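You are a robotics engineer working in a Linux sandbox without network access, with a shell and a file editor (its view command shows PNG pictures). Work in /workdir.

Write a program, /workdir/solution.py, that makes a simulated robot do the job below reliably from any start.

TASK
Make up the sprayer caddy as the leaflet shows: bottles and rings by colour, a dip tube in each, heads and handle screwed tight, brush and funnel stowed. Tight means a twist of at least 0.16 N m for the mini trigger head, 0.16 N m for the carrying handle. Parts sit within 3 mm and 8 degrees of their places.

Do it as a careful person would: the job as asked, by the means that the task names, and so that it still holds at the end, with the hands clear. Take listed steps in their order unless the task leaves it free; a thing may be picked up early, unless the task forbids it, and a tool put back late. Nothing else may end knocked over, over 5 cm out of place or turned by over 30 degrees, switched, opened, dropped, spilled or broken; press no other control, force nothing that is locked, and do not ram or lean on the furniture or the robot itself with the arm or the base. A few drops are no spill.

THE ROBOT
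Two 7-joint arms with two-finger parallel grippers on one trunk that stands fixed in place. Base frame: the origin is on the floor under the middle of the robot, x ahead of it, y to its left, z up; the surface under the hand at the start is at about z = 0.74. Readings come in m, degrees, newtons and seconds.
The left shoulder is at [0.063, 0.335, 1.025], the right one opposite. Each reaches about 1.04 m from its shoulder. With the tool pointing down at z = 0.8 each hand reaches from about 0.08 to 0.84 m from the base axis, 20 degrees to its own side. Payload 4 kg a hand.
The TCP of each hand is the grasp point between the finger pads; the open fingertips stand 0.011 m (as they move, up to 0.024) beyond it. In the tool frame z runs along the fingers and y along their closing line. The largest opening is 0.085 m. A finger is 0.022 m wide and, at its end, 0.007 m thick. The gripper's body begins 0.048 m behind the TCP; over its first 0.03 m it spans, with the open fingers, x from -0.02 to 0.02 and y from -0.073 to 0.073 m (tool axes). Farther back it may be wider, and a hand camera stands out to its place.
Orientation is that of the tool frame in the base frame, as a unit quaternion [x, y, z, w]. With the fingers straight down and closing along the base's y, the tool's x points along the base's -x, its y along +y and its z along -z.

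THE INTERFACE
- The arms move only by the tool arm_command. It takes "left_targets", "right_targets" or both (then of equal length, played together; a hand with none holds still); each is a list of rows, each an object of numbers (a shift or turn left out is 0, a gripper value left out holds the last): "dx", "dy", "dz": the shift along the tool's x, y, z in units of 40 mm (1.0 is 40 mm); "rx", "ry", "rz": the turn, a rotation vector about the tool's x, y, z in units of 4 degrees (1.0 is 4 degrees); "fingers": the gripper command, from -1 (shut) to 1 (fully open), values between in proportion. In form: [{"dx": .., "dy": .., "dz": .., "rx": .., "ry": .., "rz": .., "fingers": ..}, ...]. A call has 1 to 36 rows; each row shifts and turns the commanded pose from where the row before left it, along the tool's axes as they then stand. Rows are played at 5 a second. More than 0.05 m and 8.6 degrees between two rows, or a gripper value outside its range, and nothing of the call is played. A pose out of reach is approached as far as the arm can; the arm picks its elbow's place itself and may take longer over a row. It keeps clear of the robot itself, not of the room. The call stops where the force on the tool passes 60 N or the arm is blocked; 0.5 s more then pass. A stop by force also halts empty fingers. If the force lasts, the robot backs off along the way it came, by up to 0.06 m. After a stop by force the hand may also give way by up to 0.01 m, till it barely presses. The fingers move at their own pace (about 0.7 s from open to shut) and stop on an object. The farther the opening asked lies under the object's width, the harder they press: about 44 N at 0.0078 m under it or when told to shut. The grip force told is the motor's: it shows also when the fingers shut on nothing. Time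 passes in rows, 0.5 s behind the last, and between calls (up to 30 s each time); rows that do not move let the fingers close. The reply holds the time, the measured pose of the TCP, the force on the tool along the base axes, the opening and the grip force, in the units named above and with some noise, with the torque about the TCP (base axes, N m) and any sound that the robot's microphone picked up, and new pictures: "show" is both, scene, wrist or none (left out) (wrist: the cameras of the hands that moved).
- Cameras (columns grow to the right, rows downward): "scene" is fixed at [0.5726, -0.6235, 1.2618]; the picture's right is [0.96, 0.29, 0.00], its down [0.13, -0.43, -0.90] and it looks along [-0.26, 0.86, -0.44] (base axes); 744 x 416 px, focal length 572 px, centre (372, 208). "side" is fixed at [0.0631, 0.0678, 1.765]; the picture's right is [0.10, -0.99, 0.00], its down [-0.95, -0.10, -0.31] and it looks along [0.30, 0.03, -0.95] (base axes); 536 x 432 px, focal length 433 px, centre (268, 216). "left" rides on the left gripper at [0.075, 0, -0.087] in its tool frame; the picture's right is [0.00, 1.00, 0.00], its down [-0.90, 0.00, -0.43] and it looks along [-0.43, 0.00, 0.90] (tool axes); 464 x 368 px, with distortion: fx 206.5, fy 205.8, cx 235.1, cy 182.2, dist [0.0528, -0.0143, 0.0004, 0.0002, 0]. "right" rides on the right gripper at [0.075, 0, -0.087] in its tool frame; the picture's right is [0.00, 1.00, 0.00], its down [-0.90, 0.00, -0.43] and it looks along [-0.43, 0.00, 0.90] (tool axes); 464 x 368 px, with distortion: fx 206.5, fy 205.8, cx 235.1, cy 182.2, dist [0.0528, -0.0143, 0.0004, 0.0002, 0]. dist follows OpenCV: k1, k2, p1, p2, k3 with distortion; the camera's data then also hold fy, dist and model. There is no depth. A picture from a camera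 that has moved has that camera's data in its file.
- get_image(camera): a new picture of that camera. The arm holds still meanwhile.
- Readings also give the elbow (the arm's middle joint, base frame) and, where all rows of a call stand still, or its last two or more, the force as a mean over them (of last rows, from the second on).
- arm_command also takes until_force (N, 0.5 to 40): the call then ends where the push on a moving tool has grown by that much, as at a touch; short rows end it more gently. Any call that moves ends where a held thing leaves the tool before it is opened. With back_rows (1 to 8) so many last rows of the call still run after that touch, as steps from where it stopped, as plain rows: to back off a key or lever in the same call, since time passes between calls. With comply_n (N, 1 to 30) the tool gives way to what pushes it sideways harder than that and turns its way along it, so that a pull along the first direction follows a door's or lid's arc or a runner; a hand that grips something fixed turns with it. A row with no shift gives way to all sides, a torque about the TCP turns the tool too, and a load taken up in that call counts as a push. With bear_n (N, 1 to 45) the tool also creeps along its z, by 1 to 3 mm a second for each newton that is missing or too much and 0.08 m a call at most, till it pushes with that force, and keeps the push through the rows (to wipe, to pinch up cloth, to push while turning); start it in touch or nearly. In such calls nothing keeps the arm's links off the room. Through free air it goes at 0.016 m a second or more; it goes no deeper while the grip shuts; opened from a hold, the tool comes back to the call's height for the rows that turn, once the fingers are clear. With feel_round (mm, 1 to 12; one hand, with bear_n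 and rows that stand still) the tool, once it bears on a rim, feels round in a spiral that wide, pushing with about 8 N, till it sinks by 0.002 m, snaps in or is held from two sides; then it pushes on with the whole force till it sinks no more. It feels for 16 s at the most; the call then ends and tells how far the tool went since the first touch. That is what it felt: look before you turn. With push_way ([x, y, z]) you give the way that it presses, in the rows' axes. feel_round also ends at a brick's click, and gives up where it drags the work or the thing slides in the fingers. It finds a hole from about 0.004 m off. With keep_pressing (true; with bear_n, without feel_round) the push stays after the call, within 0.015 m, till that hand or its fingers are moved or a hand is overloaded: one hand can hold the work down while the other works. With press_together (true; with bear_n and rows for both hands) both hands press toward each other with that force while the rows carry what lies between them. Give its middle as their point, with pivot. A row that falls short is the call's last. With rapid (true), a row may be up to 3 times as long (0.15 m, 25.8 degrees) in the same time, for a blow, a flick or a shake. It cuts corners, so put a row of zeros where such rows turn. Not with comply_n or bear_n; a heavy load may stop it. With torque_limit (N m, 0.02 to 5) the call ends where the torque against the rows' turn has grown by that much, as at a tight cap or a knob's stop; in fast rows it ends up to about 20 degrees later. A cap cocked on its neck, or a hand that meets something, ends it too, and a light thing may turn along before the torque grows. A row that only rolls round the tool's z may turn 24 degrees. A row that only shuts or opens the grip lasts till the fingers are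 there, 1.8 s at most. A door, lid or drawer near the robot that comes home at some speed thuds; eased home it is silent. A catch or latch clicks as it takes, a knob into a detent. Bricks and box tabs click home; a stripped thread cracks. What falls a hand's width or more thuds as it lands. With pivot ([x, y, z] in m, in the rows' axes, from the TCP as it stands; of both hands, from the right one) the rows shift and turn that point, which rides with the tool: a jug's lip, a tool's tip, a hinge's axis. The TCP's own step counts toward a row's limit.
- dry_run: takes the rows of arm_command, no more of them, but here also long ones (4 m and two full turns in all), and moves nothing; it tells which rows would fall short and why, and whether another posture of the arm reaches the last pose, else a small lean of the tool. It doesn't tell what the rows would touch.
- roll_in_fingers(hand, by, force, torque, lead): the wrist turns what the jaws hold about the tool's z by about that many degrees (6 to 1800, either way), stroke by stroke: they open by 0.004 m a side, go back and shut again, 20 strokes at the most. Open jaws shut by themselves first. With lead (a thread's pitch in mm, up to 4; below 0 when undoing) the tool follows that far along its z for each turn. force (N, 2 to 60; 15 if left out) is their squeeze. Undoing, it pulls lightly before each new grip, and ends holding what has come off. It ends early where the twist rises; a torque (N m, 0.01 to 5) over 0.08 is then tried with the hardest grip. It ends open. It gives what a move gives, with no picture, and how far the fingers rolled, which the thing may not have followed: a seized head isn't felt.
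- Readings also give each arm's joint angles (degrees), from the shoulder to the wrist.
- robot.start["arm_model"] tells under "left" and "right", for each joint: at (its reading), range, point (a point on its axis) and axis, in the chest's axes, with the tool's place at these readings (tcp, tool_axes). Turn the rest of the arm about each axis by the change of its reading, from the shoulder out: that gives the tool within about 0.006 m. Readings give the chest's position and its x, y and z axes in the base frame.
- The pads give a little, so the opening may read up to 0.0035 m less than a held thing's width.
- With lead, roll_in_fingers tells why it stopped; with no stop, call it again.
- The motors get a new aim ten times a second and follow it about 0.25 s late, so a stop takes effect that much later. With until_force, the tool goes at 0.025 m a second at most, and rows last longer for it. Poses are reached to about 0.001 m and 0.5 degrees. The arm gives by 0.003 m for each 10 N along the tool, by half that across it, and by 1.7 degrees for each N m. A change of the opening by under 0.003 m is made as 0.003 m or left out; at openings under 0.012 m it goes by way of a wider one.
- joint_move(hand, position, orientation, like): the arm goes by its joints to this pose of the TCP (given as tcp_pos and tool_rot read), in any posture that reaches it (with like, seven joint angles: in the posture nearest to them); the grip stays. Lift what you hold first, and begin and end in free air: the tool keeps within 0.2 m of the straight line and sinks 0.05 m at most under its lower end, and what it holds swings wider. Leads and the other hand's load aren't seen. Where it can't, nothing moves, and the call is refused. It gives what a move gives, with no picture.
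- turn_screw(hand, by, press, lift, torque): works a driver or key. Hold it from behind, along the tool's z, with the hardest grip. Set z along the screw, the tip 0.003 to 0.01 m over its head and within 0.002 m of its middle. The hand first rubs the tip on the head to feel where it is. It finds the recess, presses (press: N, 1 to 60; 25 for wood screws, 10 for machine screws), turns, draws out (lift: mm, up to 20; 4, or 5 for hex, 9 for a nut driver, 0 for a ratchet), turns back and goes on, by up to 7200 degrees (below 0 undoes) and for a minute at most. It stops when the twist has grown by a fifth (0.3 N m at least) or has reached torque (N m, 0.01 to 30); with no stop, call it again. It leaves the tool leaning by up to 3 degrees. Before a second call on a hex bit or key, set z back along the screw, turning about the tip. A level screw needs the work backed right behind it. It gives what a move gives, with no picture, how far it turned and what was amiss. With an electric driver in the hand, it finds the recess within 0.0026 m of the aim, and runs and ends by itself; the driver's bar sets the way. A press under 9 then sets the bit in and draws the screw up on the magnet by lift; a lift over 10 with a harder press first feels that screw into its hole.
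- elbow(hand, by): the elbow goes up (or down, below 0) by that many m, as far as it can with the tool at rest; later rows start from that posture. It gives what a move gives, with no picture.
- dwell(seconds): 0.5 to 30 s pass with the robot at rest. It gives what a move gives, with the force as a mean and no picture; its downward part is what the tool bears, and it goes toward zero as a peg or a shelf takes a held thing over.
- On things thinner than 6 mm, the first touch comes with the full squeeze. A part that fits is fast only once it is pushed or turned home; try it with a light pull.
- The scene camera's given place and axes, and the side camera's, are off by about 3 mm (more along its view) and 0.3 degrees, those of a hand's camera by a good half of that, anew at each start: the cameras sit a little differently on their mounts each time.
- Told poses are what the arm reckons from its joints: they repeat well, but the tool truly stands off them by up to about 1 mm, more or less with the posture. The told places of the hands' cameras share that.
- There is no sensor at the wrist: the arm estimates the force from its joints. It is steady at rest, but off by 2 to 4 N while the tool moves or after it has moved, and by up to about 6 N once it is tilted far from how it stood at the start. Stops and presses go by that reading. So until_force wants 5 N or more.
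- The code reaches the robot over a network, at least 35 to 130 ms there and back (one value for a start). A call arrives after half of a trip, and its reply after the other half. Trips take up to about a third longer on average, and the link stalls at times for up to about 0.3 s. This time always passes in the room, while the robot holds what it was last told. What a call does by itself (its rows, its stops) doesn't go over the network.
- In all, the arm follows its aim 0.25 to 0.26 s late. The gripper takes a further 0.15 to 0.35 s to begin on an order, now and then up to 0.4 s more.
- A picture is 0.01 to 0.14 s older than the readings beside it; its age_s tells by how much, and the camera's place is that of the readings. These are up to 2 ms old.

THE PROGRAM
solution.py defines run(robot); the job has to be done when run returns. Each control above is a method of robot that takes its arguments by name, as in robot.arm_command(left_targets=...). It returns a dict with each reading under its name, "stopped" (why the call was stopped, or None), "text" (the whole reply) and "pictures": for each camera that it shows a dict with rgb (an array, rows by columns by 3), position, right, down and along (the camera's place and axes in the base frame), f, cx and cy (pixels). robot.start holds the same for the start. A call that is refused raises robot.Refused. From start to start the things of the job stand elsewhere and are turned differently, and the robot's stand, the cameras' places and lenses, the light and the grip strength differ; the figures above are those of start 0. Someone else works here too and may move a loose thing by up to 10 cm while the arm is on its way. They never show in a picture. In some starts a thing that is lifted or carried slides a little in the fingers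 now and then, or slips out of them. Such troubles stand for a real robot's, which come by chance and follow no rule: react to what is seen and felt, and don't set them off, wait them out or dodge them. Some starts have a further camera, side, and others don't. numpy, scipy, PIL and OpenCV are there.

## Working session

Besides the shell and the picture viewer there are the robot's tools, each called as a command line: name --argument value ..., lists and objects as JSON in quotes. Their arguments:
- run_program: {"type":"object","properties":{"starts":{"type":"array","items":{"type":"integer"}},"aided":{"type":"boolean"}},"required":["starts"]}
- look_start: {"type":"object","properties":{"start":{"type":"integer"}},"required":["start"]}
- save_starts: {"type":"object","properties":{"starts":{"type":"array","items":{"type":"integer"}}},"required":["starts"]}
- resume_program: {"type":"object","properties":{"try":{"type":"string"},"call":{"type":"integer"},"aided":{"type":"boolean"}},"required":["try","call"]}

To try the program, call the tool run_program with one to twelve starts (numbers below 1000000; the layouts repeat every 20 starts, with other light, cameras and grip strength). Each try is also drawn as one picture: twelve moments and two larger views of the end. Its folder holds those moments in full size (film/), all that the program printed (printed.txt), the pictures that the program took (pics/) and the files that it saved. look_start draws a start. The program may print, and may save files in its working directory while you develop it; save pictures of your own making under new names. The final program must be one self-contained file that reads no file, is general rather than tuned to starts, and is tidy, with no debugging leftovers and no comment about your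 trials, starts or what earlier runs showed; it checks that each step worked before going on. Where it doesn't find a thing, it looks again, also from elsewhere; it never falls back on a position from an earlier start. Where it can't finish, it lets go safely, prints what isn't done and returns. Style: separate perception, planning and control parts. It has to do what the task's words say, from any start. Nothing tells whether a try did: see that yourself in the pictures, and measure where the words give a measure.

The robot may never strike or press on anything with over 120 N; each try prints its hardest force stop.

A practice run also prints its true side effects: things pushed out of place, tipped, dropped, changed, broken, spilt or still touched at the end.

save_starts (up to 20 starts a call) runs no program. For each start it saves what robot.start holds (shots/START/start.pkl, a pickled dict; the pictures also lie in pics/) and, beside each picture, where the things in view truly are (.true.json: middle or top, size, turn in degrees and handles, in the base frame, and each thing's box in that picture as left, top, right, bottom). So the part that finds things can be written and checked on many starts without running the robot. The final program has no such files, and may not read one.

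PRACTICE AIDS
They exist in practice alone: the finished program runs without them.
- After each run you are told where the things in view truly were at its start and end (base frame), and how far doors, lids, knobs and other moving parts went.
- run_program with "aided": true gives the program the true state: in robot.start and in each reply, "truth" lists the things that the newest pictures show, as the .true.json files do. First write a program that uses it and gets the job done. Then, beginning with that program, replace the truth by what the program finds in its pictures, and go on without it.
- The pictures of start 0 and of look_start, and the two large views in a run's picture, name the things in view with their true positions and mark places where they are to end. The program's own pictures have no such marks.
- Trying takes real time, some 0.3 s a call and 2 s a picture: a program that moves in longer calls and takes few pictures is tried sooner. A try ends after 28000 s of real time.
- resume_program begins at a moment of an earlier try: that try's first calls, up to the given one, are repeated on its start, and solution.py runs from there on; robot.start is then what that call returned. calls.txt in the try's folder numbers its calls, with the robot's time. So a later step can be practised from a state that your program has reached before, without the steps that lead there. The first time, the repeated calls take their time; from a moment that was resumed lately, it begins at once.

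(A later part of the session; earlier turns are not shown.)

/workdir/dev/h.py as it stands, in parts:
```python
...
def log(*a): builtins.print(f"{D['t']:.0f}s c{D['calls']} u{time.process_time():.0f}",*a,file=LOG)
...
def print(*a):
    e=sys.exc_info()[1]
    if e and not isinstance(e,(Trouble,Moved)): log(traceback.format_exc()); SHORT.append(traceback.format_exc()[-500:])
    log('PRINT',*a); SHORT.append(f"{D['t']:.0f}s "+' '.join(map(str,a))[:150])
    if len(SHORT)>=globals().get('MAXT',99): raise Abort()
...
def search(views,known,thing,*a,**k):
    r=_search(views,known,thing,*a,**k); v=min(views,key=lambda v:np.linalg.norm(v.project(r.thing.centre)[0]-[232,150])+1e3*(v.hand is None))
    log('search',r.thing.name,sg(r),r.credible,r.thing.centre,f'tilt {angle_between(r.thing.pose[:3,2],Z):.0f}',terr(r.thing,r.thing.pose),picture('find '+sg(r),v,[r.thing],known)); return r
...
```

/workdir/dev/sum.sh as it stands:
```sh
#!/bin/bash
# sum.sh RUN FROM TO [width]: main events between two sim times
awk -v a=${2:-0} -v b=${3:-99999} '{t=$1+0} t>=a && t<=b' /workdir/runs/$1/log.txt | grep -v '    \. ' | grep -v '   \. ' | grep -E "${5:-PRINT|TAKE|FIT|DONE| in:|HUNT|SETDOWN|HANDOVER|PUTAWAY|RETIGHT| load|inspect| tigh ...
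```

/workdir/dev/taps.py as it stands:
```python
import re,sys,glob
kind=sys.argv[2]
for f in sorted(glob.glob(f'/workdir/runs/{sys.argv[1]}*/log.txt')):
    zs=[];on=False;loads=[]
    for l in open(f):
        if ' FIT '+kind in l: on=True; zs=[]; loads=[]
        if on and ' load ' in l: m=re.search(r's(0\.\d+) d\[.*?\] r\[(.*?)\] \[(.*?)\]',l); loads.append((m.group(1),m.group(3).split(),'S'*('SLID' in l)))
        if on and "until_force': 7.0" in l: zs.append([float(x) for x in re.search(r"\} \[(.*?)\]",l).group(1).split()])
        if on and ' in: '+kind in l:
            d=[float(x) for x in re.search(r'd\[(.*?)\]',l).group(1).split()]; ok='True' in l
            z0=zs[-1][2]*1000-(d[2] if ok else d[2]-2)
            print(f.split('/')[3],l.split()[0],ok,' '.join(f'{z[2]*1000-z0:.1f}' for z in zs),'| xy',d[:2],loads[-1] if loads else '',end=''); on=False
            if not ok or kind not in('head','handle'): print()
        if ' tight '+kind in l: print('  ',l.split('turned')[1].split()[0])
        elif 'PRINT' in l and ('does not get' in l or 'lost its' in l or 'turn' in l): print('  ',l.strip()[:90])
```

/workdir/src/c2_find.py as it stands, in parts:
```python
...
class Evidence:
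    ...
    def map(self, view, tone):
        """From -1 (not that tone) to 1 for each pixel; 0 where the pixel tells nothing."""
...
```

View /workdir/runs/025_start8/film.png

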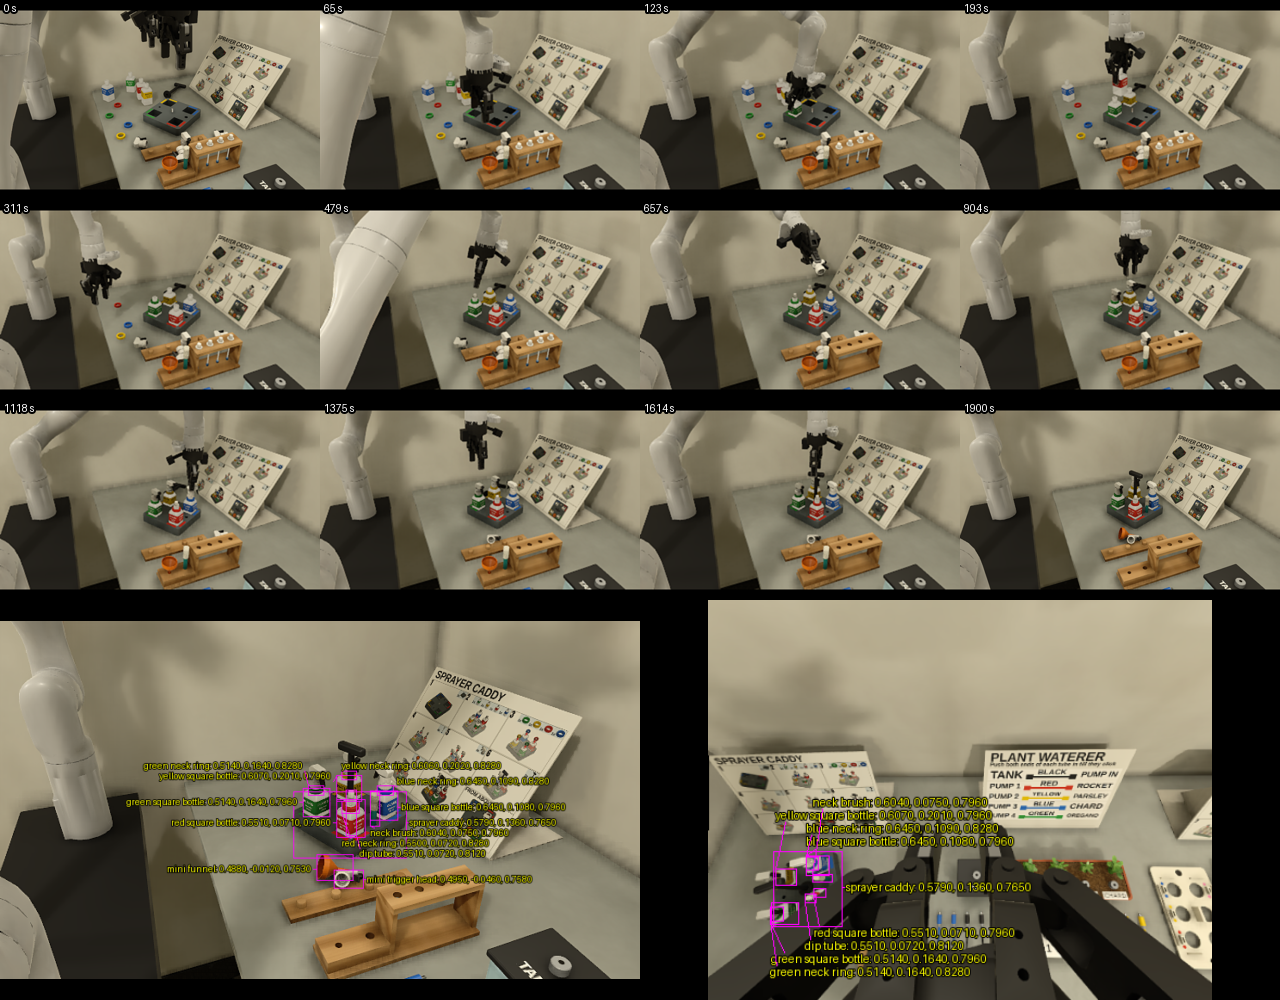

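```bash
cd /workdir && cat > dev/tights.py <<'EOF'
import re,sys,glob
import numpy as np
for f in sorted(glob.glob(f'/workdir/runs/{sys.argv[1]}*/log.txt')):
    W=[];pend=None;hand='';last=None
    for l in open(f):
        if ' FIT ' in l: W=[]; hand=re.search(r' (left|right) tilt',l).group(1)[0]; pocket=l.split('FIT ')[1].split()[3] if 'pocket' in l else ''
        m=re.search(r'wind ([\d.]+) twist (\S+) w(\S+)',l)
        if m: W.append(tuple(map(float,m.groups())))
        if ' tight ' in l:
            kind=l.split(' tight ')[1].split()[0]; whole=720 if kind=='head' else 1080
            idle=np.median([w[1] for w in W if w[0]<whole-58]); E=[w for w in W if w[0]>whole-35][-int(sys.argv[2]) if len(sys.argv)>2 else -14:]
            pend=f"{f.split('/')[3][9:]}{hand} {kind[:2]}{pocket[:1]} i{idle:.2f} "+' '.join(f"{w[0]-whole:.0f}:{(w[1]-idle)*100:.0f}"+(f"/{(w[2]-W[0][2])*1e4:.0f}" if w[2]-W[0][2]>.00015 else '') for w in E)
        if pend and 'recheck caddy' in l:
            m=re.search(r'caddy (\w+) m\S+ s(\S+) d\[(.*?)\] r\[(.*?)\]( truth-est \[(.*?)\])?',l); print(pend,'=> r',m.group(4).split()[2],'s',m.group(2),(m.group(6) or '').split()[:2] if float(m.group(2))<.5 else ''); pend=None
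EOF
python3 dev/tights.py 025 13
```

```text
0r heg i0.05 -30:4 -20:9 -10:2 -6:31 -2:6 2:-1 6:16 10:34 14:21 18:6 28:42/5 32:45/5 => r -0.2 s 0.80 
0l hey i-0.09 -30:0 -20:7 -10:2 -6:2 -2:10 2:15 6:13 10:14 14:21 17:18 27:48 30:53/5 => r 0. s 0.75 
0l heb i-0.13 -30:5 -20:4 -10:8 -6:12 -2:15 2:10 6:15 10:9 14:17 18:19 27:38/5 31:45/5 34:54/5 => r -0.4 s 0.91 
0r ha i0.12 -30:1 -20:4 -10:23 -7:39 -2:37 0:90/5 => r -0.2 s 0.78 
1l heg i0.16 -30:5 -20:-5 -10:15/3 -7:25/3 -3:30/8 1:35/16 5:46/24 8:62/27 => r -0.4 s 0.81 
1l her i0.15 -3:5 2:19 5:12 9:27 13:16 17:31/3 21:22/3 25:28/3 29:41/8 33:39/11 36:37/19 41:42/27 45:48/35 => r -3.1 s 0.79 
1l heb i0.17 -30:14 -20:-5 -10:21 -7:24/3 -3:55/3 1:59/8 => r -0.1 s 0.73 
1l hey i0.24 -30:-18 -20:-3 -10:-4/3 -7:31/3 -3:21/11 1:37/19 5:43/24 9:61/32 => r -0.6 s 0.75 
1l ha i0.25 -30:9 -20:8 -10:13 -6:19 -2:24 1:29 5:71/16 => r -1.2 s 0.66 
2r heg i-0.08 -30:-2 -20:6 -11:-5 -7:27 -3:40/4 1:46/7 4:74/12 => r -0.1 s 0.73 
2l hey i0.10 -10:4 -6:7 -2:12 2:14 6:28 10:18/4 14:12/4 17:8/4 27:30/4 31:44/7 35:35/7 39:57/12 42:53/19 => r -2.2 s 0.77 
2l her i0.09 -30:-3 -20:2 -11:25/4 -7:33/4 -3:45/4 1:33/4 5:47/4 9:57/7 => r -5.7 s 0.80 
2l heb i0.08 -30:-15 -20:9 -10:16 -6:14/4 -3:39/4 1:46/7 5:62/12 => r -1. s 0.76 
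2l ha i0.04 -31:-1 -21:9 -11:18 -7:12 -3:24 0:24 3:92/12 => r -1.5 s 0.77 
3l heg i-0.01 -6:-3 -2:2 2:18 6:6 10:18 14:19 18:28 21:22/4 25:29/4 29:25/4 33:39/4 37:45/4 41:56/9 => r -0.8 s 0.83 
3r hey i-0.06 -20:1 -10:1 -6:-5 -2:-5 2:-4 5:-1 10:3 14:6 17:9 27:27/4 31:31/4 35:41/9 39:50/12 => r -0.4 s 0.69 
3r her i0.00 -10:-1 -6:4 -2:2 2:5 6:2 10:0 14:8 18:18/4 27:34/4 31:34/9 35:40/9 39:55/12 43:44/16 => r -4.1 s 0.70 
3l heb i0.07 -30:13 -20:12 -10:15 -7:17/4 -3:33/4 1:42/4 5:51/9 => r -0.5 s 0.68 
3r ha i-0.04 -30:-6 -20:8 -11:17 -7:24 -3:27 1:59 4:95/16 => r -2.8 s 0.80 
4l heg i0.11 -6:2 -2:-2 2:-14 6:16 10:10 14:16 18:21/6 21:25/6 26:38/6 29:50/6 33:40/8 37:59/13 41:55/13 => r -2.7 s 0.87 
4l hey i0.15 -30:4 -20:4 -10:0 -6:20/6 -3:52/6 1:41/8 => r -0.6 s 0.81 
4l her i0.16 -30:8 -21:2 -10:1 -6:-14 -2:-9 2:4 6:14 9:-4 13:27 17:0/6 27:57/6 31:45/8 => r -0.2 s 0.82 
4l heb i0.13 -10:0 -6:12 -2:9 2:9 6:9 10:21 14:32/6 17:10/6 27:34/6 31:33/8 35:39/13 39:46/16 43:64/24 => r -0. s 0.87 
4l ha i0.26 -30:-10 -20:-3 -10:-1 -6:8 -3:29 1:39/6 5:52/21 8:67/34 => r -3.3 s 0.77 
5l heg i0.17 -7:-7 -3:3 1:8 5:5 9:17 13:13 17:15/3 27:24/9 30:38/12 34:45/15 39:37/21 42:48/27 46:54/33 => r -2.1 s 0.87 
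5r hey i0.15 -20:3 -10:-3 -6:-1 -2:3 2:6 6:3 10:19 14:38 18:34/3 22:42/3 26:37/3 29:44/9 34:51/12 => r -0.1 s 0.82 
5l her i0.13 -30:-3 -21:-2 -10:15 -7:29/3 -3:43/3 1:35/3 5:40/3 9:52/9 13:39/9 16:57/15 20:57/21 => r 0. s 0.38 ['15.5', '11.7']
5l heb i0.10 -10:-1 -6:2 -2:7 2:7 6:7 10:7 14:15/3 18:23/3 22:27/3 25:31/3 34:37/12 38:49/21 42:51/24 => r -1.1 s 0.87 
5l ha i0.06 -30:0 -21:5 -11:13 -7:12 -3:23 0:44/3 4:77/15 => r -1.9 s 0.76 
6l heg i0.00 -30:-2 -20:-15 -11:1 -7:13 -3:39/3 1:51/3 5:74/3 => r -0.4 s 0.79 
6r hey i0.13 -10:4 -6:-6 -2:-6 2:7 6:15 10:13 14:9 18:13 27:27/3 31:29/3 35:36/3 39:57/6 43:50/13 => r -2.8 s 0.73 
6l her i-0.06 -30:-7 -20:-2 -11:12 -7:33/3 -3:45/3 1:43/6 => r -0.4 s 0.71 
6l heb i-0.01 -30:3 -20:-6 -10:5 -6:6 -2:6 2:6 6:15 10:16/3 14:7/3 17:23/3 21:19/3 31:43/9 35:48/9 => r -0.2 s 0.67 
6r ha i0.08 -30:3 -20:9 -10:25 -6:25 -2:26 1:49/3 4:83/13 => r -3.2 s 0.66 
7r heg i-0.02 -30:2 -20:-10 -10:-13 -6:0 -2:1 2:5 6:10 9:18/4 14:21/4 18:33/4 21:31/4 25:48/4 29:45/7 => r -0. s 0.81 
7l hey i0.11 18:-2 27:2 38:7 47:1 57:9 68:9 78:5 88:6 98:2 108:3 117:28/4 121:44/4 124:63/7 => r -0.4 s 0.80 
7l her i0.07 -30:14 -20:10 -11:19 -7:31 -3:40/4 1:62/4 5:60/4 => r -3.8 s 0.73 
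7l heb i0.13 -10:3 -6:9 -2:5 2:-3 6:11 10:14/4 14:13/4 18:22/4 22:23/4 26:26/4 29:29/7 33:43/12 37:54/16 => r -1.2 s 0.81 
7l ha i0.12 -30:2 -20:8 -11:24 -7:29 -3:29 1:41/4 4:79/16 => r -2.2 s 0.79 
8l heg i0.00 -30:-2 -20:-3 -10:7 -7:26 -2:49/5 1:65/5 => r -0.1 s 0.79 
8l hey i-0.01 -20:-5 -10:11 -6:1 -2:-3 2:-4 6:11 10:4 14:21 18:22 21:34 25:33/5 29:50/5 33:41/5 => r -0.2 s 0.73 
8l heb i0.05 -2:1 1:1 6:0 9:9 13:10 17:22/5 21:16/5 31:35/5 34:35/5 39:35/5 43:33/5 46:48/10 51:53/13 => r 0. s 0.26 ['7.3', '16.4']
8l ha i0.03 -30:-2 -20:2 -11:23 -7:26 -3:17 1:60/5 4:87/16 => r -4. s 0.74 
9r heg i0.22 -10:-6 -6:-4 -2:16 2:-5 6:3 10:-2 14:8 18:9 27:38/6 31:32/6 35:39/6 39:55/9 43:43/17 => r -1.6 s 0.84 
9l her i0.09 -2:-7 2:-11 6:8 10:5 14:13 18:13/6 27:31/6 31:25/6 35:39/6 39:38/9 43:30/14 47:43/17 51:45/17 => r -11. s 0.54 
9r hey i0.23 228:12 238:-3 248:4 258:-13 268:2 278:7 288:-4 298:-18 308:-4 318:1 327:30/6 331:57/6 334:62/6 => r -0.2 s 0.76 
9l ha i0.04 -30:11 -20:7 -10:9 -6:28 -2:40 1:53 4:102/14 => r -2. s 0.64 
```

```bash
cd /workdir && show(){ awk -v a=$2 -v b=$3 '{t=$1+0} t>=a && t<=b' runs/$1/log.txt | grep -v '    \. off' | grep -E "arm_c|wind" | sed -e 's/arm_c//' -e "s/{'bear_n': //" -e 's/ q \[.*//' -e 's/u[0-9]* *//' | cut -c1-120 | grep -v " wind"; }; grep -h " tight head" runs/025_start{9,8,5}/log.txt; show 025_start8 1111 1208 | awk 'NR<4 || NR>14'
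```

```text
1166s c825 u143  tight head from 90 turned 763 spin 47
1366s c941 u152  tight head from 15 turned 771 spin -36
1614s c1081 u159  tight head from 120 turned 1055 spin 146
741s c451 u64  tight head from 75 turned 721 spin 74
900s c534 u68  tight head from 105 turned 753 spin 72
1207s c732 u74  tight head from -60 turned 771 spin -111
757s c471 u68  tight head from 15 turned 766 spin -31
912s c558 u73  tight head from 105 turned 753 spin 72
1077s c641 u77  tight head from 15 turned 740 spin -5
1311s c763 u88  tight head from -60 turned 762 spin -102
1111s c687 .  l 19 {'until_force': 7.0} [0.6212 0.0808 0.8956] F [-1.4, 2.0, 6.3] Mz -0.09 w 0.0179 29.6
1113s c688 .  l 8 12, 'torque_limit': 0.35} [0.6212 0.0803 0.8951] F [-2.8, 1.5, 12.2] Mz 0.07 w 0.0179 29.6
1118s c689 .  l 20 12, 'torque_limit': 0.35} [0.6205 0.0811 0.8934] F [-1.3, 1.5, 12.6] Mz 0.05 w 0.0179 29.9
1153s c701 .  l 26 12, 'torque_limit': 0.35} [0.621  0.0807 0.8897] F [-2.3, 1.6, 10.3] Mz 0.0 w 0.0179 28.2
1154s c702 .  l 1  [0.621  0.0806 0.8897] F [-2.5, 1.1, 7.6] Mz -0.02 w 0.0179 29.1
1156s c703 .  l 1  [0.6209 0.0806 0.8897] F [-2.0, -0.5, 0.7] Mz -0.04 w 0.0851 0.0
1157s c704 .  l 1  [0.6205 0.082  0.8841] F [-0.1, 0.6, 0.3] Mz -0.05 w 0.0851 0.1
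1162s c705 .  l 24  [0.6195 0.0806 0.8906] F [0.3, 0.6, 0.6] Mz 0.03 w 0.0851 0.0
1164s c706 .  l 1  [0.6196 0.0803 0.8908] F [-1.5, 1.1, -0.4] Mz -0.03 w 0.0179 29.5
1168s c707 .  l 19 12, 'torque_limit': 0.35} [0.6213 0.0808 0.8893] F [-2.2, 1.5, 11.3] Mz -0.03 w 0.0179 30.1
1170s c708 .  l 5 18.0} [0.6214 0.0808 0.8892] F [-3.0, 2.6, 17.2] Mz 0.08 w 0.0179 29.7
1172s c709 .  l 5 18.0} [0.6217 0.0806 0.8891] F [-1.7, 3.3, 19.0] Mz -0.12 w 0.0179 30.1
1173s c710 .  l 5 18.0} [0.6214 0.0804 0.8889] F [-0.8, 2.1, 18.7] Mz 0.04 w 0.0179 29.9
1175s c711 .  l 5 18.0} [0.6216 0.0805 0.8888] F [-1.1, 2.0, 17.6] Mz 0.03 w 0.0179 29.7
1177s c712 .  l 5 18.0} [0.6213 0.0806 0.8885] F [-1.7, 2.8, 18.3] Mz 0.03 w 0.0179 29.8
1178s c713 .  l 1  [0.6215 0.0802 0.8886] F [-2.1, 2.7, 10.5] Mz 0.03 w 0.0179 29.2
1180s c714 .  l 1  [0.6215 0.0796 0.8891] F [-2.0, 0.2, 1.6] Mz -0.02 w 0.0851 0.0
1180s c715 .  l 1  [0.6195 0.0806 0.8823] F [0.6, 1.1, 0.3] Mz 0.06 w 0.0851 0.0
1186s c716 .  l 24  [0.6203 0.0813 0.8892] F [0.9, 1.3, 0.4] Mz -0.05 w 0.0851 0.0
1188s c717 .  l 1  [0.6205 0.0808 0.8884] F [0.2, 1.6, 0.5] Mz -0.03 w 0.0179 29.3
1189s c718 .  l 4 18.0} [0.6208 0.0806 0.8882] F [-3.6, 2.4, 18.7] Mz 0.02 w 0.0179 29.5
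1190s c719 .  l 3 18.0} [0.6207 0.0806 0.8882] F [-5.7, 1.6, 18.2] Mz 0.09 w 0.0179 29.3
1191s c720 .  l 3 18.0} [0.6211 0.0806 0.8882] F [-5.4, 2.4, 16.5] Mz 0.06 w 0.0179 29.1
1193s c721 .  l 3 18.0} [0.6207 0.0809 0.8881] F [-5.0, 2.2, 17.4] Mz 0.06 w 0.0179 29.0
1194s c722 .  l 3 18.0} [0.6207 0.0809 0.8881] F [-3.7, 4.0, 20.1] Mz 0.05 w 0.0179 29.7
1195s c723 .  l 3 18.0} [0.6204 0.0807 0.8883] F [-4.2, 3.3, 17.0] Mz 0.14 w 0.0179 29.6
1196s c724 .  l 3 18.0} [0.6206 0.081  0.8883] F [-4.8, 2.6, 18.7] Mz 0.15 w 0.0179 29.3
1198s c725 .  l 3 18.0} [0.6207 0.0811 0.8882] F [-6.5, 1.9, 18.1] Mz 0.27 w 0.0184 29.7
1199s c726 .  l 3 18.0} [0.6208 0.0807 0.8882] F [-5.2, 2.6, 19.4] Mz 0.21 w 0.0184 29.6
1201s c727 .  l 5 18.0} [0.6214 0.0817 0.8879] F [-3.8, 0.8, 18.4] Mz 0.4 w 0.0184 29.6
1202s c728 .  l 3 18.0} [0.6217 0.0818 0.888 ] F [-4.5, 5.3, 18.3] Mz 0.4 w 0.0184 29.9
1203s c729 .  l 3 18.0} [0.622  0.0822 0.8881] F [-5.0, 4.4, 18.6] Mz 0.4 w 0.0184 29.9
1205s c730 .  l 3 18.0} [0.6224 0.0825 0.888 ] F [-2.6, 5.1, 17.5] Mz 0.38 w 0.0184 29.7
1206s c731 .  l 3 18.0} [0.6229 0.0831 0.8878] F [-3.6, 3.9, 16.7] Mz 0.53 w 0.0189 31.6
1207s c732 .  l 3 18.0} [0.6232 0.0835 0.8876] F [-3.9, 4.9, 18.2] Mz 0.58 w 0.0192 32.1
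1208s c733 .  l 1  [0.6233 0.0844 0.8879] F [-4.4, 1.9, 12.2] Mz 0.48 w 0.0189 31.2
```

```bash
cd /workdir && cat > dev/crit.py <<'EOF'
import re,sys,glob
import numpy as np
S=[]
for f in sorted(glob.glob('/workdir/runs/02[5-9]*/log.txt')):
    W=[]
    for l in open(f):
        if ' FIT ' in l: W=[]
        m=re.search(r'wind ([\d.]+) twist (\S+) w(\S+)',l)
        if m: W.append(tuple(map(float,m.groups())))
        if ' tight ' in l:
            kind=l.split(' tight ')[1].split()[0]; whole=720 if kind=='head' else 1080
            idle=np.median([w[1] for w in W if w[0]<whole-58]); E=np.array([(w[0]-whole,w[1]-idle,(w[2]-W[0][2])>.00015) for w in W if w[0]>whole-55])
            S.append((f.split('/')[3],kind,E,np.array([w[2]-W[0][2] for w in W if w[0]<whole-58])))
print('early pry',[ (s[0],s[3]) for s in S if abs(s[3]).max()>.00015])
free=np.concatenate([s[2][s[2][:,0]<s[2][-1,0]-55,1] for s in S]); print('free noise',free.mean(),free.std(),free.max(),len(free))
def fit(E):
    best=None
    for a in np.arange(E[-1,0]-70,E[-1,0],.5):
        for k in np.arange(.008,.04,.001):
            m=np.minimum(np.maximum(0,E[:,0]-a)*k,.6); r=E[:,1]-m; b=r.sum()/(len(r)+3); c=((r-b)**2).sum()+3*b*b
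            if best is None or c<best[0]: best=(c,a,k,b)
    return best
F=[fit(s[2]) if s[1]=='head' else None for s in S]
print('slopes',np.sort([round(f[2],3) for f in F if f])); print('bias',np.std([f[3] for f in F if f]))
for n,w,th in((2,0,.4),(3,0,.28),(3,.1,.33),(3,.1,.36),(3,.1,.39),(4,.1,.33),(4,.1,.36),(3,.15,.4),(4,.15,.38),(4,.15,.41)):
    T=[];sv=[]
    for s,f in zip(S,F):
        if not f: continue
        E=s[2]; e=E[:,1]+w*E[:,2]; k=next((k for k in range(n-1,len(e)) if e[k-n+1:k+1].mean()>th or e[k]>.7),len(e)-1)
        T.append((E[k,0]-f[1])*f[2]); sv.append(E[-1,0]-E[k,0])
    print(n,w,th,'tau',np.sort(T)[:5].round(2),np.median(T).round(2),'saved',np.mean(sv).round(1),[round(v) for v,s in zip(sv,[s for s in S if s[1]=='head']) if s[2][-1,0]>50 and s[2][-1,0]<60])
EOF
python3 dev/crit.py
```

```text
early pry []
free noise -0.00783783783783784 0.07564622979244598 0.19 148
slopes [0.008 0.009 0.01  0.01  0.01  0.01  0.01  0.011 0.012 0.012 0.012 0.013
 0.014 0.014 0.015 0.015 0.015 0.015 0.015 0.016 0.016 0.017 0.018 0.023
 0.024 0.026 0.026 0.028 0.032 0.036 0.039 0.039 0.039 0.039 0.039 0.039
 0.039]
bias 0.025615943690175967
2 0 0.4 tau [0.35 0.4  0.4  0.41 0.41] 0.48 saved 2.7 [4, 0]
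3 0 0.28 tau [0.28 0.3  0.34 0.34 0.35] 0.41 saved 7.1 [16, 16]
3 0.1 0.33 tau [0.28 0.29 0.3  0.3  0.31] 0.38 saved 8.5 [20, 16]
3 0.1 0.36 tau [0.3  0.31 0.34 0.34 0.34] 0.4 saved 7.2 [16, 16]
3 0.1 0.39 tau [0.34 0.34 0.34 0.35 0.35] 0.41 saved 5.9 [12, 16]
4 0.1 0.33 tau [0.3  0.32 0.34 0.34 0.34] 0.41 saved 6.4 [16, 16]
4 0.1 0.36 tau [0.34 0.34 0.34 0.35 0.35] 0.43 saved 5.3 [16, 16]
3 0.15 0.4 tau [0.3  0.31 0.32 0.32 0.34] 0.4 saved 7.7 [16, 16]
4 0.15 0.38 tau [0.3  0.34 0.34 0.34 0.34] 0.42 saved 6.1 [16, 16]
4 0.15 0.41 tau [0.34 0.34 0.34 0.35 0.35] 0.43 saved 5.1 [16, 16]
```

```bash
cd /workdir && python3 dev/taps.py 025 handle; python3 dev/taps.py 025 funnel; python3 dev/taps.py 025 brush;  for k in bottle ring tube; do python3 dev/taps.py 025 $k | awk -F'|' '{print $1}' | awk '{ $1="";$2=""; printf "%s;", $0}' | sed 's/ True//g'; echo; done
```

```text
025_start0 1462s True 1.0 | xy [-0.3, -0.7] ('0.73', ['-0.6', '-0.3', '155.9'], '')   1080
025_start1 1334s True 9.3 -2.9 | xy [0.4, -0.2] ('0.58', ['0.2', '-0.4', '155.1'], '')   1085
025_start2 1289s True -0.1 | xy [0.1, 1.6] ('0.76', ['0.2', '-1.6', '151.3'], '')   1083
025_start3 1318s True -0.1 | xy [-1.4, 1.3] ('0.70', ['-1.', '0.2', '156.'], '')   1084
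025_start4 1457s True 1.7 | xy [-1.1, 1.0] ('0.72', ['1.6', '1.2', '155.5'], '')   1088
025_start5 1544s False 15.3 15.4 15.3 15.5 15.5 15.6 15.4 | xy [-0.1, 1.4] ('0.73', ['11.2', '-0.5', '154.8'], '')
025_start5 1596s False 15.7 15.8 15.9 15.6 16.1 15.7 16.0 | xy [1.7, -0.1] ('0.74', ['12.5', '-1.2', '154.7'], '')
025_start5 1670s True 16.2 4.5 | xy [-1.9, 1.8] ('0.78', ['-2.1', '1.2', '155.3'], 'S')   1084
025_start6 1333s True -0.5 | xy [-0.2, -0.4] ('0.59', ['1.6', '1.4', '157.6'], 'S')   1084
025_start7 1980s True 0.4 | xy [-0.4, 0.1] ('0.72', ['-3.3', '1.2', '156.1'], '')   1084
   1319s c792 u77 PRINT Trouble: the left hand lost its grip.
025_start8 1541s True 13.7 1.8 | xy [-0.6, 0.9] ('0.77', ['-0.3', '1.3', '156.1'], '')   1084
025_start9 1731s False 15.4 15.2 15.3 15.4 15.3 15.3 15.2 | xy [-0.2, 0.9] ('0.70', ['9.4', '0.1', '156.6'], '')
025_start9 1771s False 15.8 15.9 15.7 16.0 16.0 15.9 15.8 | xy [0.8, 0.6] ('0.71', ['11.3', '-0.8', '155.9'], '')
025_start9 1891s True -0.2 | xy [0.1, -0.4] ('0.69', ['-1.3', '1.3', '152.1'], '')   1084
025_start0 1653s False 18.3 18.2 18.4 18.0 18.1 | xy [-0.1, -0.3] ('0.88', ['0.6', '18.4', '80.6'], 'S')
025_start1 1494s True -0.3 | xy [0.1, -0.3] ('0.77', ['-2.7', '-19.4', '78.9'], '')
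025_start2 1446s True 0.4 | xy [0.1, -0.6] ('0.77', ['0.4', '-18.4', '80.3'], '')
025_start3 1525s True -0.1 | xy [0.6, -0.3] ('0.72', ['2.3', '-17.8', '81.8'], '')
025_start4 1611s True 0.2 | xy [0.4, 0.1] ('0.70', ['-0.1', '19.7', '80.2'], '')
025_start5 1823s True 0.4 | xy [0.2, 0.0] ('0.80', ['0.2', '18.3', '80.4'], '')
025_start7 2140s True -0.2 | xy [-0.1, -0.2] ('0.65', ['0.2', '-19.4', '79.7'], '')
   1319s c792 u77 PRINT Trouble: the left hand lost its grip.
025_start9 2039s True -0.2 | xy [0.9, 0.2] ('0.67', ['-0.2', '-19.5', '79.8'], '')
025_start0 1788s True 0.2 | xy [-0.2, 0.2] ('0.75', ['-1.4', '0.2', '104.5'], '')
025_start1 1541s True 0.1 | xy [-0.3, -0.3] ('0.64', ['-0.4', '0.3', '104.7'], '')
025_start2 1493s True 0.2 | xy [-0.1, -0.4] ('0.70', ['0.3', '-0.3', '104.3'], '')
025_start3 1571s True 0.2 | xy [-0.2, -0.4] ('0.65', ['-1.6', '0.9', '105.'], '')
025_start4 1660s True -0.2 | xy [-0.2, 0.4] ('0.64', ['-2.', '0.9', '104.'], '')
025_start5 1876s True -0.4 | xy [0.1, 0.2] ('0.79', ['-0.8', '0.3', '104.'], '')
025_start6 1595s True -0.2 | xy [0.3, -0.0] ('0.70', ['-0.8', '0.', '104.3'], '')
025_start7 2187s True -0.1 | xy [-0.2, 0.2] ('0.67', ['-1.5', '0.2', '104.6'], '')
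   1319s c792 u77 PRINT Trouble: the left hand lost its grip.
025_start8 1872s True -0.2 | xy [-0.2, 0.8] ('0.70', ['-27.9', '-0.4', '102.7'], '')
025_start9 2085s True 0.0 | xy [-0.3, 0.0] ('0.75', ['-0.8', '-0.3', '104.5'], '')
  25.6 25.7 0.5;  25.2 25.8 0.7;  25.4 25.7 0.4;  1.0;  -0.4;  0.0;  -0.1;  0.0;  -0.8;  0.3;  -0.5;  -0.7;  0.1;  0.4;  0.2;  24.4 25.3 -0.1;  25.3 25.6 0.0;  25.4 25.1 0.4;  25.4 25.5 0.2;  25.2 0.0;  0.1;  0.6;  25.1 25.6 0.1;  0.5;  -0.1;  0.0;  0.4;  -0.2;  0.1;  0.3;  -0.3;  24.7 0.0;  0.8;  0.5;  0.5;  0.3;  u77 PRINT Trouble: the left hand lost its grip.;  0.1;  0.1;  0.2;
  0.0;  0.0;  0.1;  0.3;  -0.2;  0.0;  0.0;  0.0;  -0.1;  -0.2;  -0.6;  22.5 -0.2;  0.0;  -0.4;  0.3;  0.0;  0.3;  0.0;  -0.2;  -0.2;  -0.1;  0.1;  0.0;  0.1;  -0.1;  -0.4;  0.1;  0.2;  0.2;  -0.7;  0.5;  -0.4;  -0.4;  0.2;  22.6 0.5;  0.1;  u77 PRINT Trouble: the left hand lost its grip.;  -0.1;  0.2;  0.4;
  0.4;  -0.2;  0.1;  0.2;  0.6;  0.0;  -0.1;  0.2;  0.2;  0.3;  0.2;  0.2;  0.0;  0.2;  0.2;  0.7;  0.2;  0.1;  0.0;  0.4;  0.3;  0.6;  0.3;  0.3;  0.2;  0.5;  -1.4;  -1.2;  0.4;  0.3;  0.1;  0.0;  0.1;  0.3;  0.1;  0.7;  u77 PRINT Trouble: the left hand lost its grip.;  0.0;  0.2;  0.2;
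```

```bash
cd /workdir && dev/sum.sh 025_start5 1316 1700 165 "PRINT|TAKE|FIT|DONE| in:|HUNT|SETDOWN|HANDOVER|PUTAWAY|RETIGHT| load|inspect| tight|offered|search|recheck caddy|False"; echo; dev/sum.sh 025_start9 1620 1900 165 "PRINT|FIT|DONE| in:|HUNT|SETDOWN|HANDOVER|PUTAWAY|RETIGHT| load|search|recheck caddy|False"
```

```text
1317s c768 u88  recheck caddy True m-0.11 s0.87 d[-0.8  1.8  0. ] r[ 0.  -0.  -1.1] truth-est [-0.   0.7  0. ] tilt 0 v127 
1317s c768 u88  inspect head at the blue pocket True m-0.18 s0.78 d[ 0.2  0.5 -0.9] r[-2.2 -4.2 -0. ]  v127 ov144
1317s c768 u88 DONE head at the blue pocket
1317s c768 u90 TAKE handle left tilt 15 w14 at [0.6481 0.3196 0.7757] cost 0.05 open 0.028 rise 0.016 0.0015
1341s c786 u90  load handle m0.52 s0.68 d[-0.  -0.9 -0.3] r[-0.1  0.3 -0.1] [70.  -0.9 -8.4]  v131  px1.5 ov148
1341s c786 u91 HANDOVER handle right [0.5196 0.0577 0.9336] 0.19
1359s c797 u91  offered handle m0.11 s0.82 d[-14.4   5.9   6.4] r[0.4 0.4 0.3] v133 ov149
1375s c805 u92  load handle m0.25 s0.70 d[0.6 0.3 1.3] r[-0.1 -0.  -0.9] [  0.6   0.3 156.7]  v134  px1.6 ov150
1375s c805 u92 FIT handle right tilt 0 w16 at [0.5587 0.0952 0.9382] cost 0.01 open 0.030 rise 0.015
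1384s c810 u92  recheck caddy True m-0.14 s0.77 d[-1.6  1.8  0. ] r[-0. -0.  0.] truth-est [ 1.6 -1.1  0. ] tilt 0 v135 
1393s c814 u92  recheck caddy True m0.03 s0.75 d[ 0.3 -0.4  0. ] r[ 0.   0.  -0.1] truth-est [ 1.2 -0.7  0. ] tilt 0 v136 
1393s c814 u92  load handle m0.22 s0.73 d[-35.7  -0.9  -4.3] r[ -0.  -15.3   0.9] [-35.7  -0.9 151.1]  v136 SLID px18.2 ov152
1393s c814 u92 PRINT Trouble: the handle has tipped in the fingers.
1395s c816 u92 PUTAWAY handle
1395s c816 u93 SETDOWN handle right tilt 15 w16 at [0.3905 0.1858 0.8952] cost 0.13 open 0.030 rise 0.015
1406s c821 u93  load handle m0.32 s0.69 d[-0.6 -0.1 -0.5] r[-0.4 -0.3  0.8] [-36.3  -1.  150.6]  v137  px0.7 ov153
1413s c825 u93 TAKE handle left tilt 0 w16 at [0.385  0.185  0.8954] cost 0.02 open 0.030 rise 0.016 0.0015
1428s c833 u93  recheck handle False m-0.77 s0.20 d[0. 0. 0.] r[0. 0. 0.]  v139 ov155
1428s c833 u93 PRINT Not where it was: handle.
1438s c843 u94 search handle m0.59 s0.75 True [0.3999 0.2358 0.7564] tilt 95  ov156
1438s c843 u94 HUNT handle None 0
1438s c843 u95 TAKE handle left tilt 5 w14 at [0.4024 0.2364 0.7748] cost 0.01 open 0.028 rise 0.016 0.0015
1458s c856 u96  load handle m0.34 s0.80 d[-0.2 -0.1  0.7] r[-0.1  0.9 -0.1] [-76.3  -0.1  18.9]  v145  px1.0 ov159
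1458s c856 u96 HANDOVER handle right [0.5202 0.0751 0.9411] 0.16
1474s c865 u97  offered handle m0.14 s0.74 d[ 3.7 -3.7  2. ] r[0.6 0.1 0.8] v147 ov160
1488s c873 u97  load handle m0.34 s0.73 d[-0.2 -0.3 -0.3] r[-0.  -0.6  0.1] [ -0.2  -0.3 155.2]  v148  px1.1 ov161
1488s c873 u97 FIT handle right tilt 1 w16 at [0.5583 0.0962 0.9367] cost 0.02 open 0.030 rise 0.015
1496s c878 u97  recheck caddy True m-0.12 s0.70 d[-0.   0.9  0. ] r[-0.  0.  0.] truth-est [ 1.3 -1.6  0. ] tilt 0 v149 
1514s c884 u98  recheck caddy True m0.03 s0.72 d[-0. -0.  0.] r[ 0.  0. -0.] truth-est [ 1.3 -1.6  0. ] tilt 0 v150 
1514s c884 u98  load handle m0.22 s0.69 d[10.5 -0.2 -0.2] r[-0.2  3.3  0.1] [ 10.5  -0.2 155.3]  v150 SLID px5.8 ov163
1517s c887 u98  recheck caddy True m0.11 s0.72 d[-0.1 -0.2  0. ] r[-0. -0. -0.] truth-est [ 1.4 -1.4  0. ] tilt 0 v151 
1517s c887 u98  load handle m0.21 s0.73 d[ 0.7 -0.3 -0.5] r[ 0.   0.1 -0.2] [ 11.2  -0.5 154.8]  v151  px0.5 ov165
1544s c908 u98  in: handle False calls 21 d[-0.1  1.4 17.4] r[ 0.   0.5 -0.2] seat [0.5566 0.0974 0.7815]
1549s c909 u98 PRINT Trouble: the handle does not go in.
1551s c911 u98 FIT handle right tilt 3 w16 at [0.5584 0.096  0.9367] cost 0.05 open 0.030 rise 0.015
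1556s c916 u99  recheck caddy True m-0.04 s0.67 d[0.5 1.  0. ] r[0.  0.  0.1] truth-est [ 0.8 -2.4  0. ] tilt 0 v152 
1571s c922 u99  recheck caddy True m0.14 s0.72 d[-0.1 -0.4  0. ] r[-0. -0. -0.] truth-est [ 0.9 -2.   0. ] tilt 0 v153 
1571s c922 u99  load handle m0.21 s0.74 d[ 1.9 -1.  -0.6] r[ 0.3  0.7 -0. ] [ 12.5  -1.2 154.7]  v153  px0.7 ov168
1596s c943 u99  in: handle False calls 21 d[ 1.7 -0.1 18. ] r[-0.3 -0.3  0.2] seat [0.5571 0.098  0.7815]
1602s c944 u99 PRINT Trouble: the handle does not go in.
1604s c946 u99 PUTAWAY handle
1604s c946 u99 SETDOWN handle right tilt 4 w16 at [0.3865 0.1839 0.8952] cost 0.11 open 0.030 rise 0.015
1613s c952 u99  load handle m-0.00 s0.62 d[ 2. -1. -1.] r[ 0.3  0.8 -0.2] [ 12.5  -1.2 154.2]  v155  px0.5 ov170
1620s c956 u100 TAKE handle left tilt 0 w16 at [0.385  0.185  0.8954] cost 0.03 open 0.030 rise 0.016 0.0015
1645s c976 u100  load handle m0.40 s0.73 d[0.1 0.5 0. ] r[-0.5  0.1 -0.1] [  0.1   0.5 155.3]  v160  px0.6 ov175
1645s c976 u100 FIT handle left tilt 1 w16 at [0.558  0.0979 0.9368] cost 0.02 open 0.030 rise 0.015
1656s c980 u101  recheck caddy True m-0.43 s0.61 d[ 3.3 -2.9  0. ] r[-0.   0.   0.1] truth-est [-2.4  0.9  0. ] tilt 0 v161 
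1662s c984 u101  recheck caddy True m-0.22 s0.65 d[-0.8  0.1  0. ] r[ 0. -0. -0.] truth-est [-1.6  0.7  0. ] tilt 0 v162 
1662s c984 u101  load handle m0.22 s0.78 d[-2.1  1.2  0. ] r[-0.5 -0.4 -0.2] [ -2.1   1.2 155.3]  v162 SLID px1.6 ov177
1670s c989 u101  in: handle True calls 5 d[-1.9  1.8  4.5] r[ 0.1  0.2 -0.1] seat [0.5596 0.0953 0.7815]

1620s c1086 u159  recheck caddy True m-0.05 s0.76 d[1.4 2.2 0. ] r[ 0.   0.  -0.2] truth-est [-0.8 -0.3  0. ] tilt 0 v224 
1620s c1086 u160 DONE head at the yellow pocket
1661s c1099 u161  load handle m0.46 s0.62 d[ 1.8  0.1 -1.9] r[0.2 0.3 0.1] [ 71.7   0.1 -10.4]  v226  px2.1 ov169
1661s c1099 u161 HANDOVER handle right [0.52   0.059  0.9332] 0.17
1688s c1116 u162  load handle m0.01 s0.70 d[-0.8  1.2 -0.4] r[-0.5 -0.9 -0.1] [ -0.8   1.2 155. ]  v229  px1.2 ov171
1688s c1116 u162 FIT handle right tilt 1 w16 at [0.4945 0.1106 0.9365] cost 0.01 open 0.030 rise 0.015
1696s c1120 u162  recheck caddy True m-0.00 s0.72 d[-1.6 -1.8  0. ] r[-0.   0.  -0.1] truth-est [0.8 1.5 0. ] tilt 0 v230 
1704s c1124 u162  recheck caddy True m-0.03 s0.72 d[0.1 0.4 0. ] r[ 0.  -0.   0.1] truth-est [0.7 1.1 0. ] tilt 0 v231 
1704s c1124 u163  load handle m0.19 s0.67 d[8.9 1.  1.6] r[-0.8  2.8 -0.2] [  8.9   1.  157.1]  v231 SLID px6.0 ov173
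1706s c1127 u163  recheck caddy True m0.01 s0.72 d[ 0.  -0.1  0. ] r[0. 0. 0.] truth-est [0.7 1.2 0. ] tilt 0 v232 
1706s c1127 u163  load handle m0.17 s0.70 d[ 0.5 -0.8 -0.4] r[ 0.3  0.2 -0. ] [  9.4   0.1 156.6]  v232  px0.6 ov175
1731s c1148 u163  in: handle False calls 21 d[-0.2  0.9 17.2] r[ 0.1 -0.   0.1] seat [0.4913 0.1088 0.7815]
1735s c1149 u163 PRINT Trouble: the handle does not go in.
1737s c1151 u163 FIT handle right tilt 3 w16 at [0.4929 0.1094 0.9384] cost 0.03 open 0.030 rise 0.015
1740s c1154 u163  recheck caddy True m-0.12 s0.69 d[-0.7  0.8  0. ] r[ 0.  0. -0.] truth-est [1.3 0.4 0. ] tilt 0 v233 
1747s c1158 u163  recheck caddy True m0.06 s0.72 d[ 0.5 -0.1  0. ] r[-0. -0.  0.] truth-est [0.8 0.5 0. ] tilt 0 v234 
1747s c1158 u163  load handle m0.29 s0.71 d[ 2.4 -1.8 -1.2] r[ 0.6  1.  -0.1] [ 11.3  -0.8 155.9]  v234  px1.0 ov178
1771s c1179 u164  in: handle False calls 21 d[ 0.8  0.6 17.8] r[-0.1 -0.2 -0.4] seat [0.4912 0.1095 0.7815]
1776s c1180 u164 PRINT Trouble: the handle does not go in.
1778s c1182 u164 PUTAWAY handle
1778s c1182 u164 SETDOWN handle right tilt 4 w16 at [0.3837 0.3058 0.8963] cost 0.85 open 0.030 rise 0.015
1801s c1187 u164  load handle m0.42 s0.73 d[-6.5 -2.5  1.4] r[ 1.3 -2.6  0.2] [  2.4  -1.5 158.5]  v235 SLID px4.3 ov180
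1836s c1206 u165  load handle m0.41 s0.59 d[ 0.2  0.5 -0.6] r[-0.3  0.6 -0. ] [  0.4   0.5 154.9]  v238  px1.6 ov183
1836s c1206 u165 FIT handle left tilt 1 w16 at [0.4916 0.111  0.9364] cost 0.00 open 0.030 rise 0.015
1850s c1210 u166  recheck caddy False m-0.33 s0.53 d[0. 0. 0.] r[0. 0. 0.] truth-est [0.8 0.5 0. ] tilt 0 v239 ov184
1850s c1210 u166 PRINT Not where it was: caddy.
1867s c1221 u168 search caddy m0.15 s0.70 True [0.4933 0.1099 0.8115] tilt 0 truth-est [ -1.3   0.1 -46.5] tilt 0 ov185
1867s c1221 u168 HUNT caddy None 0
1867s c1221 u168 FIT handle left tilt 1 w16 at [0.4937 0.1114 0.9364] cost 0.00 open 0.030 rise 0.015
1878s c1225 u169  recheck caddy True m-0.32 s0.56 d[ 0.2 -0.2  0. ] r[ 0. -0. -0.] truth-est [-1.5  0.3  0. ] tilt 0 v243 
1884s c1229 u169  recheck caddy True m-0.17 s0.58 d[-0.2  0.5  0. ] r[-0.   0.  -0.1] truth-est [-1.3 -0.1  0. ] tilt 0 v244 
1884s c1229 u170  load handle m0.29 s0.67 d[-1.1  1.2 -3.6] r[-0.1  0.1  0.2] [ -0.9   1.2 151.9]  v244 SLID px2.7 ov187
1887s c1232 u170  recheck caddy True m-0.12 s0.61 d[0.1 0.1 0. ] r[ 0.  0. -0.] truth-est [-1.4 -0.2  0. ] tilt 0 v245 
1887s c1232 u170  load handle m0.32 s0.69 d[-0.4  0.1  0.2] r[ 0.1 -0.1 -0. ] [ -1.3   1.3 152.1]  v245  px0.4 ov189
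1891s c1234 u170  in: handle True calls 2 d[ 0.1 -0.4 -0.2] r[ 0.1 -0.   0.2] seat [0.4934 0.1102 0.7815]
```

```bash
cd /workdir && cat dev/ov.py; python3 - <<'EOF'
import cv2,numpy as np
ims=[cv2.imread(f'/workdir/runs/025_start{s}/ov/{n:03d}.jpg') for s,n in[(5,161),(5,163),(5,170),(5,152),(9,171),(9,173),(9,180),(5,149)]]
ims=[cv2.resize((255*(i/255.)**.6).astype(np.uint8),(400,400),interpolation=cv2.INTER_CUBIC) for i in ims]
cv2.imwrite('/workdir/v/m.png',np.vstack([np.hstack(ims[:4]),np.hstack(ims[4:])]))
EOF
```

```text
import sys,glob,cv2,numpy as np
# ov.py RUN numbers... [RUN numbers...] -> v/m.png
ims=[]
for a in sys.argv[1:]:
    if '_' in a: d=sorted(glob.glob(f'/workdir/runs/{a}'))[0]; continue
    lo,hi=(a.split('-')*2)[:2] if '-' not in a else a.split('-')
    ims+=[cv2.imread(f) for n in range(int(lo),int(hi)+1) for f in glob.glob(f'{d}/ov/{n:03d}.jpg')]
n=min(6,len(ims)); ims+=[ims[0]*0]*(-len(ims)%n)
im=np.vstack([np.hstack(ims[i:i+n]) for i in range(0,len(ims),n)])
if len(ims)>12: im=cv2.resize(im,None,fx=.8,fy=.8,interpolation=cv2.INTER_AREA)
cv2.imwrite('/workdir/v/m.png',im)
```

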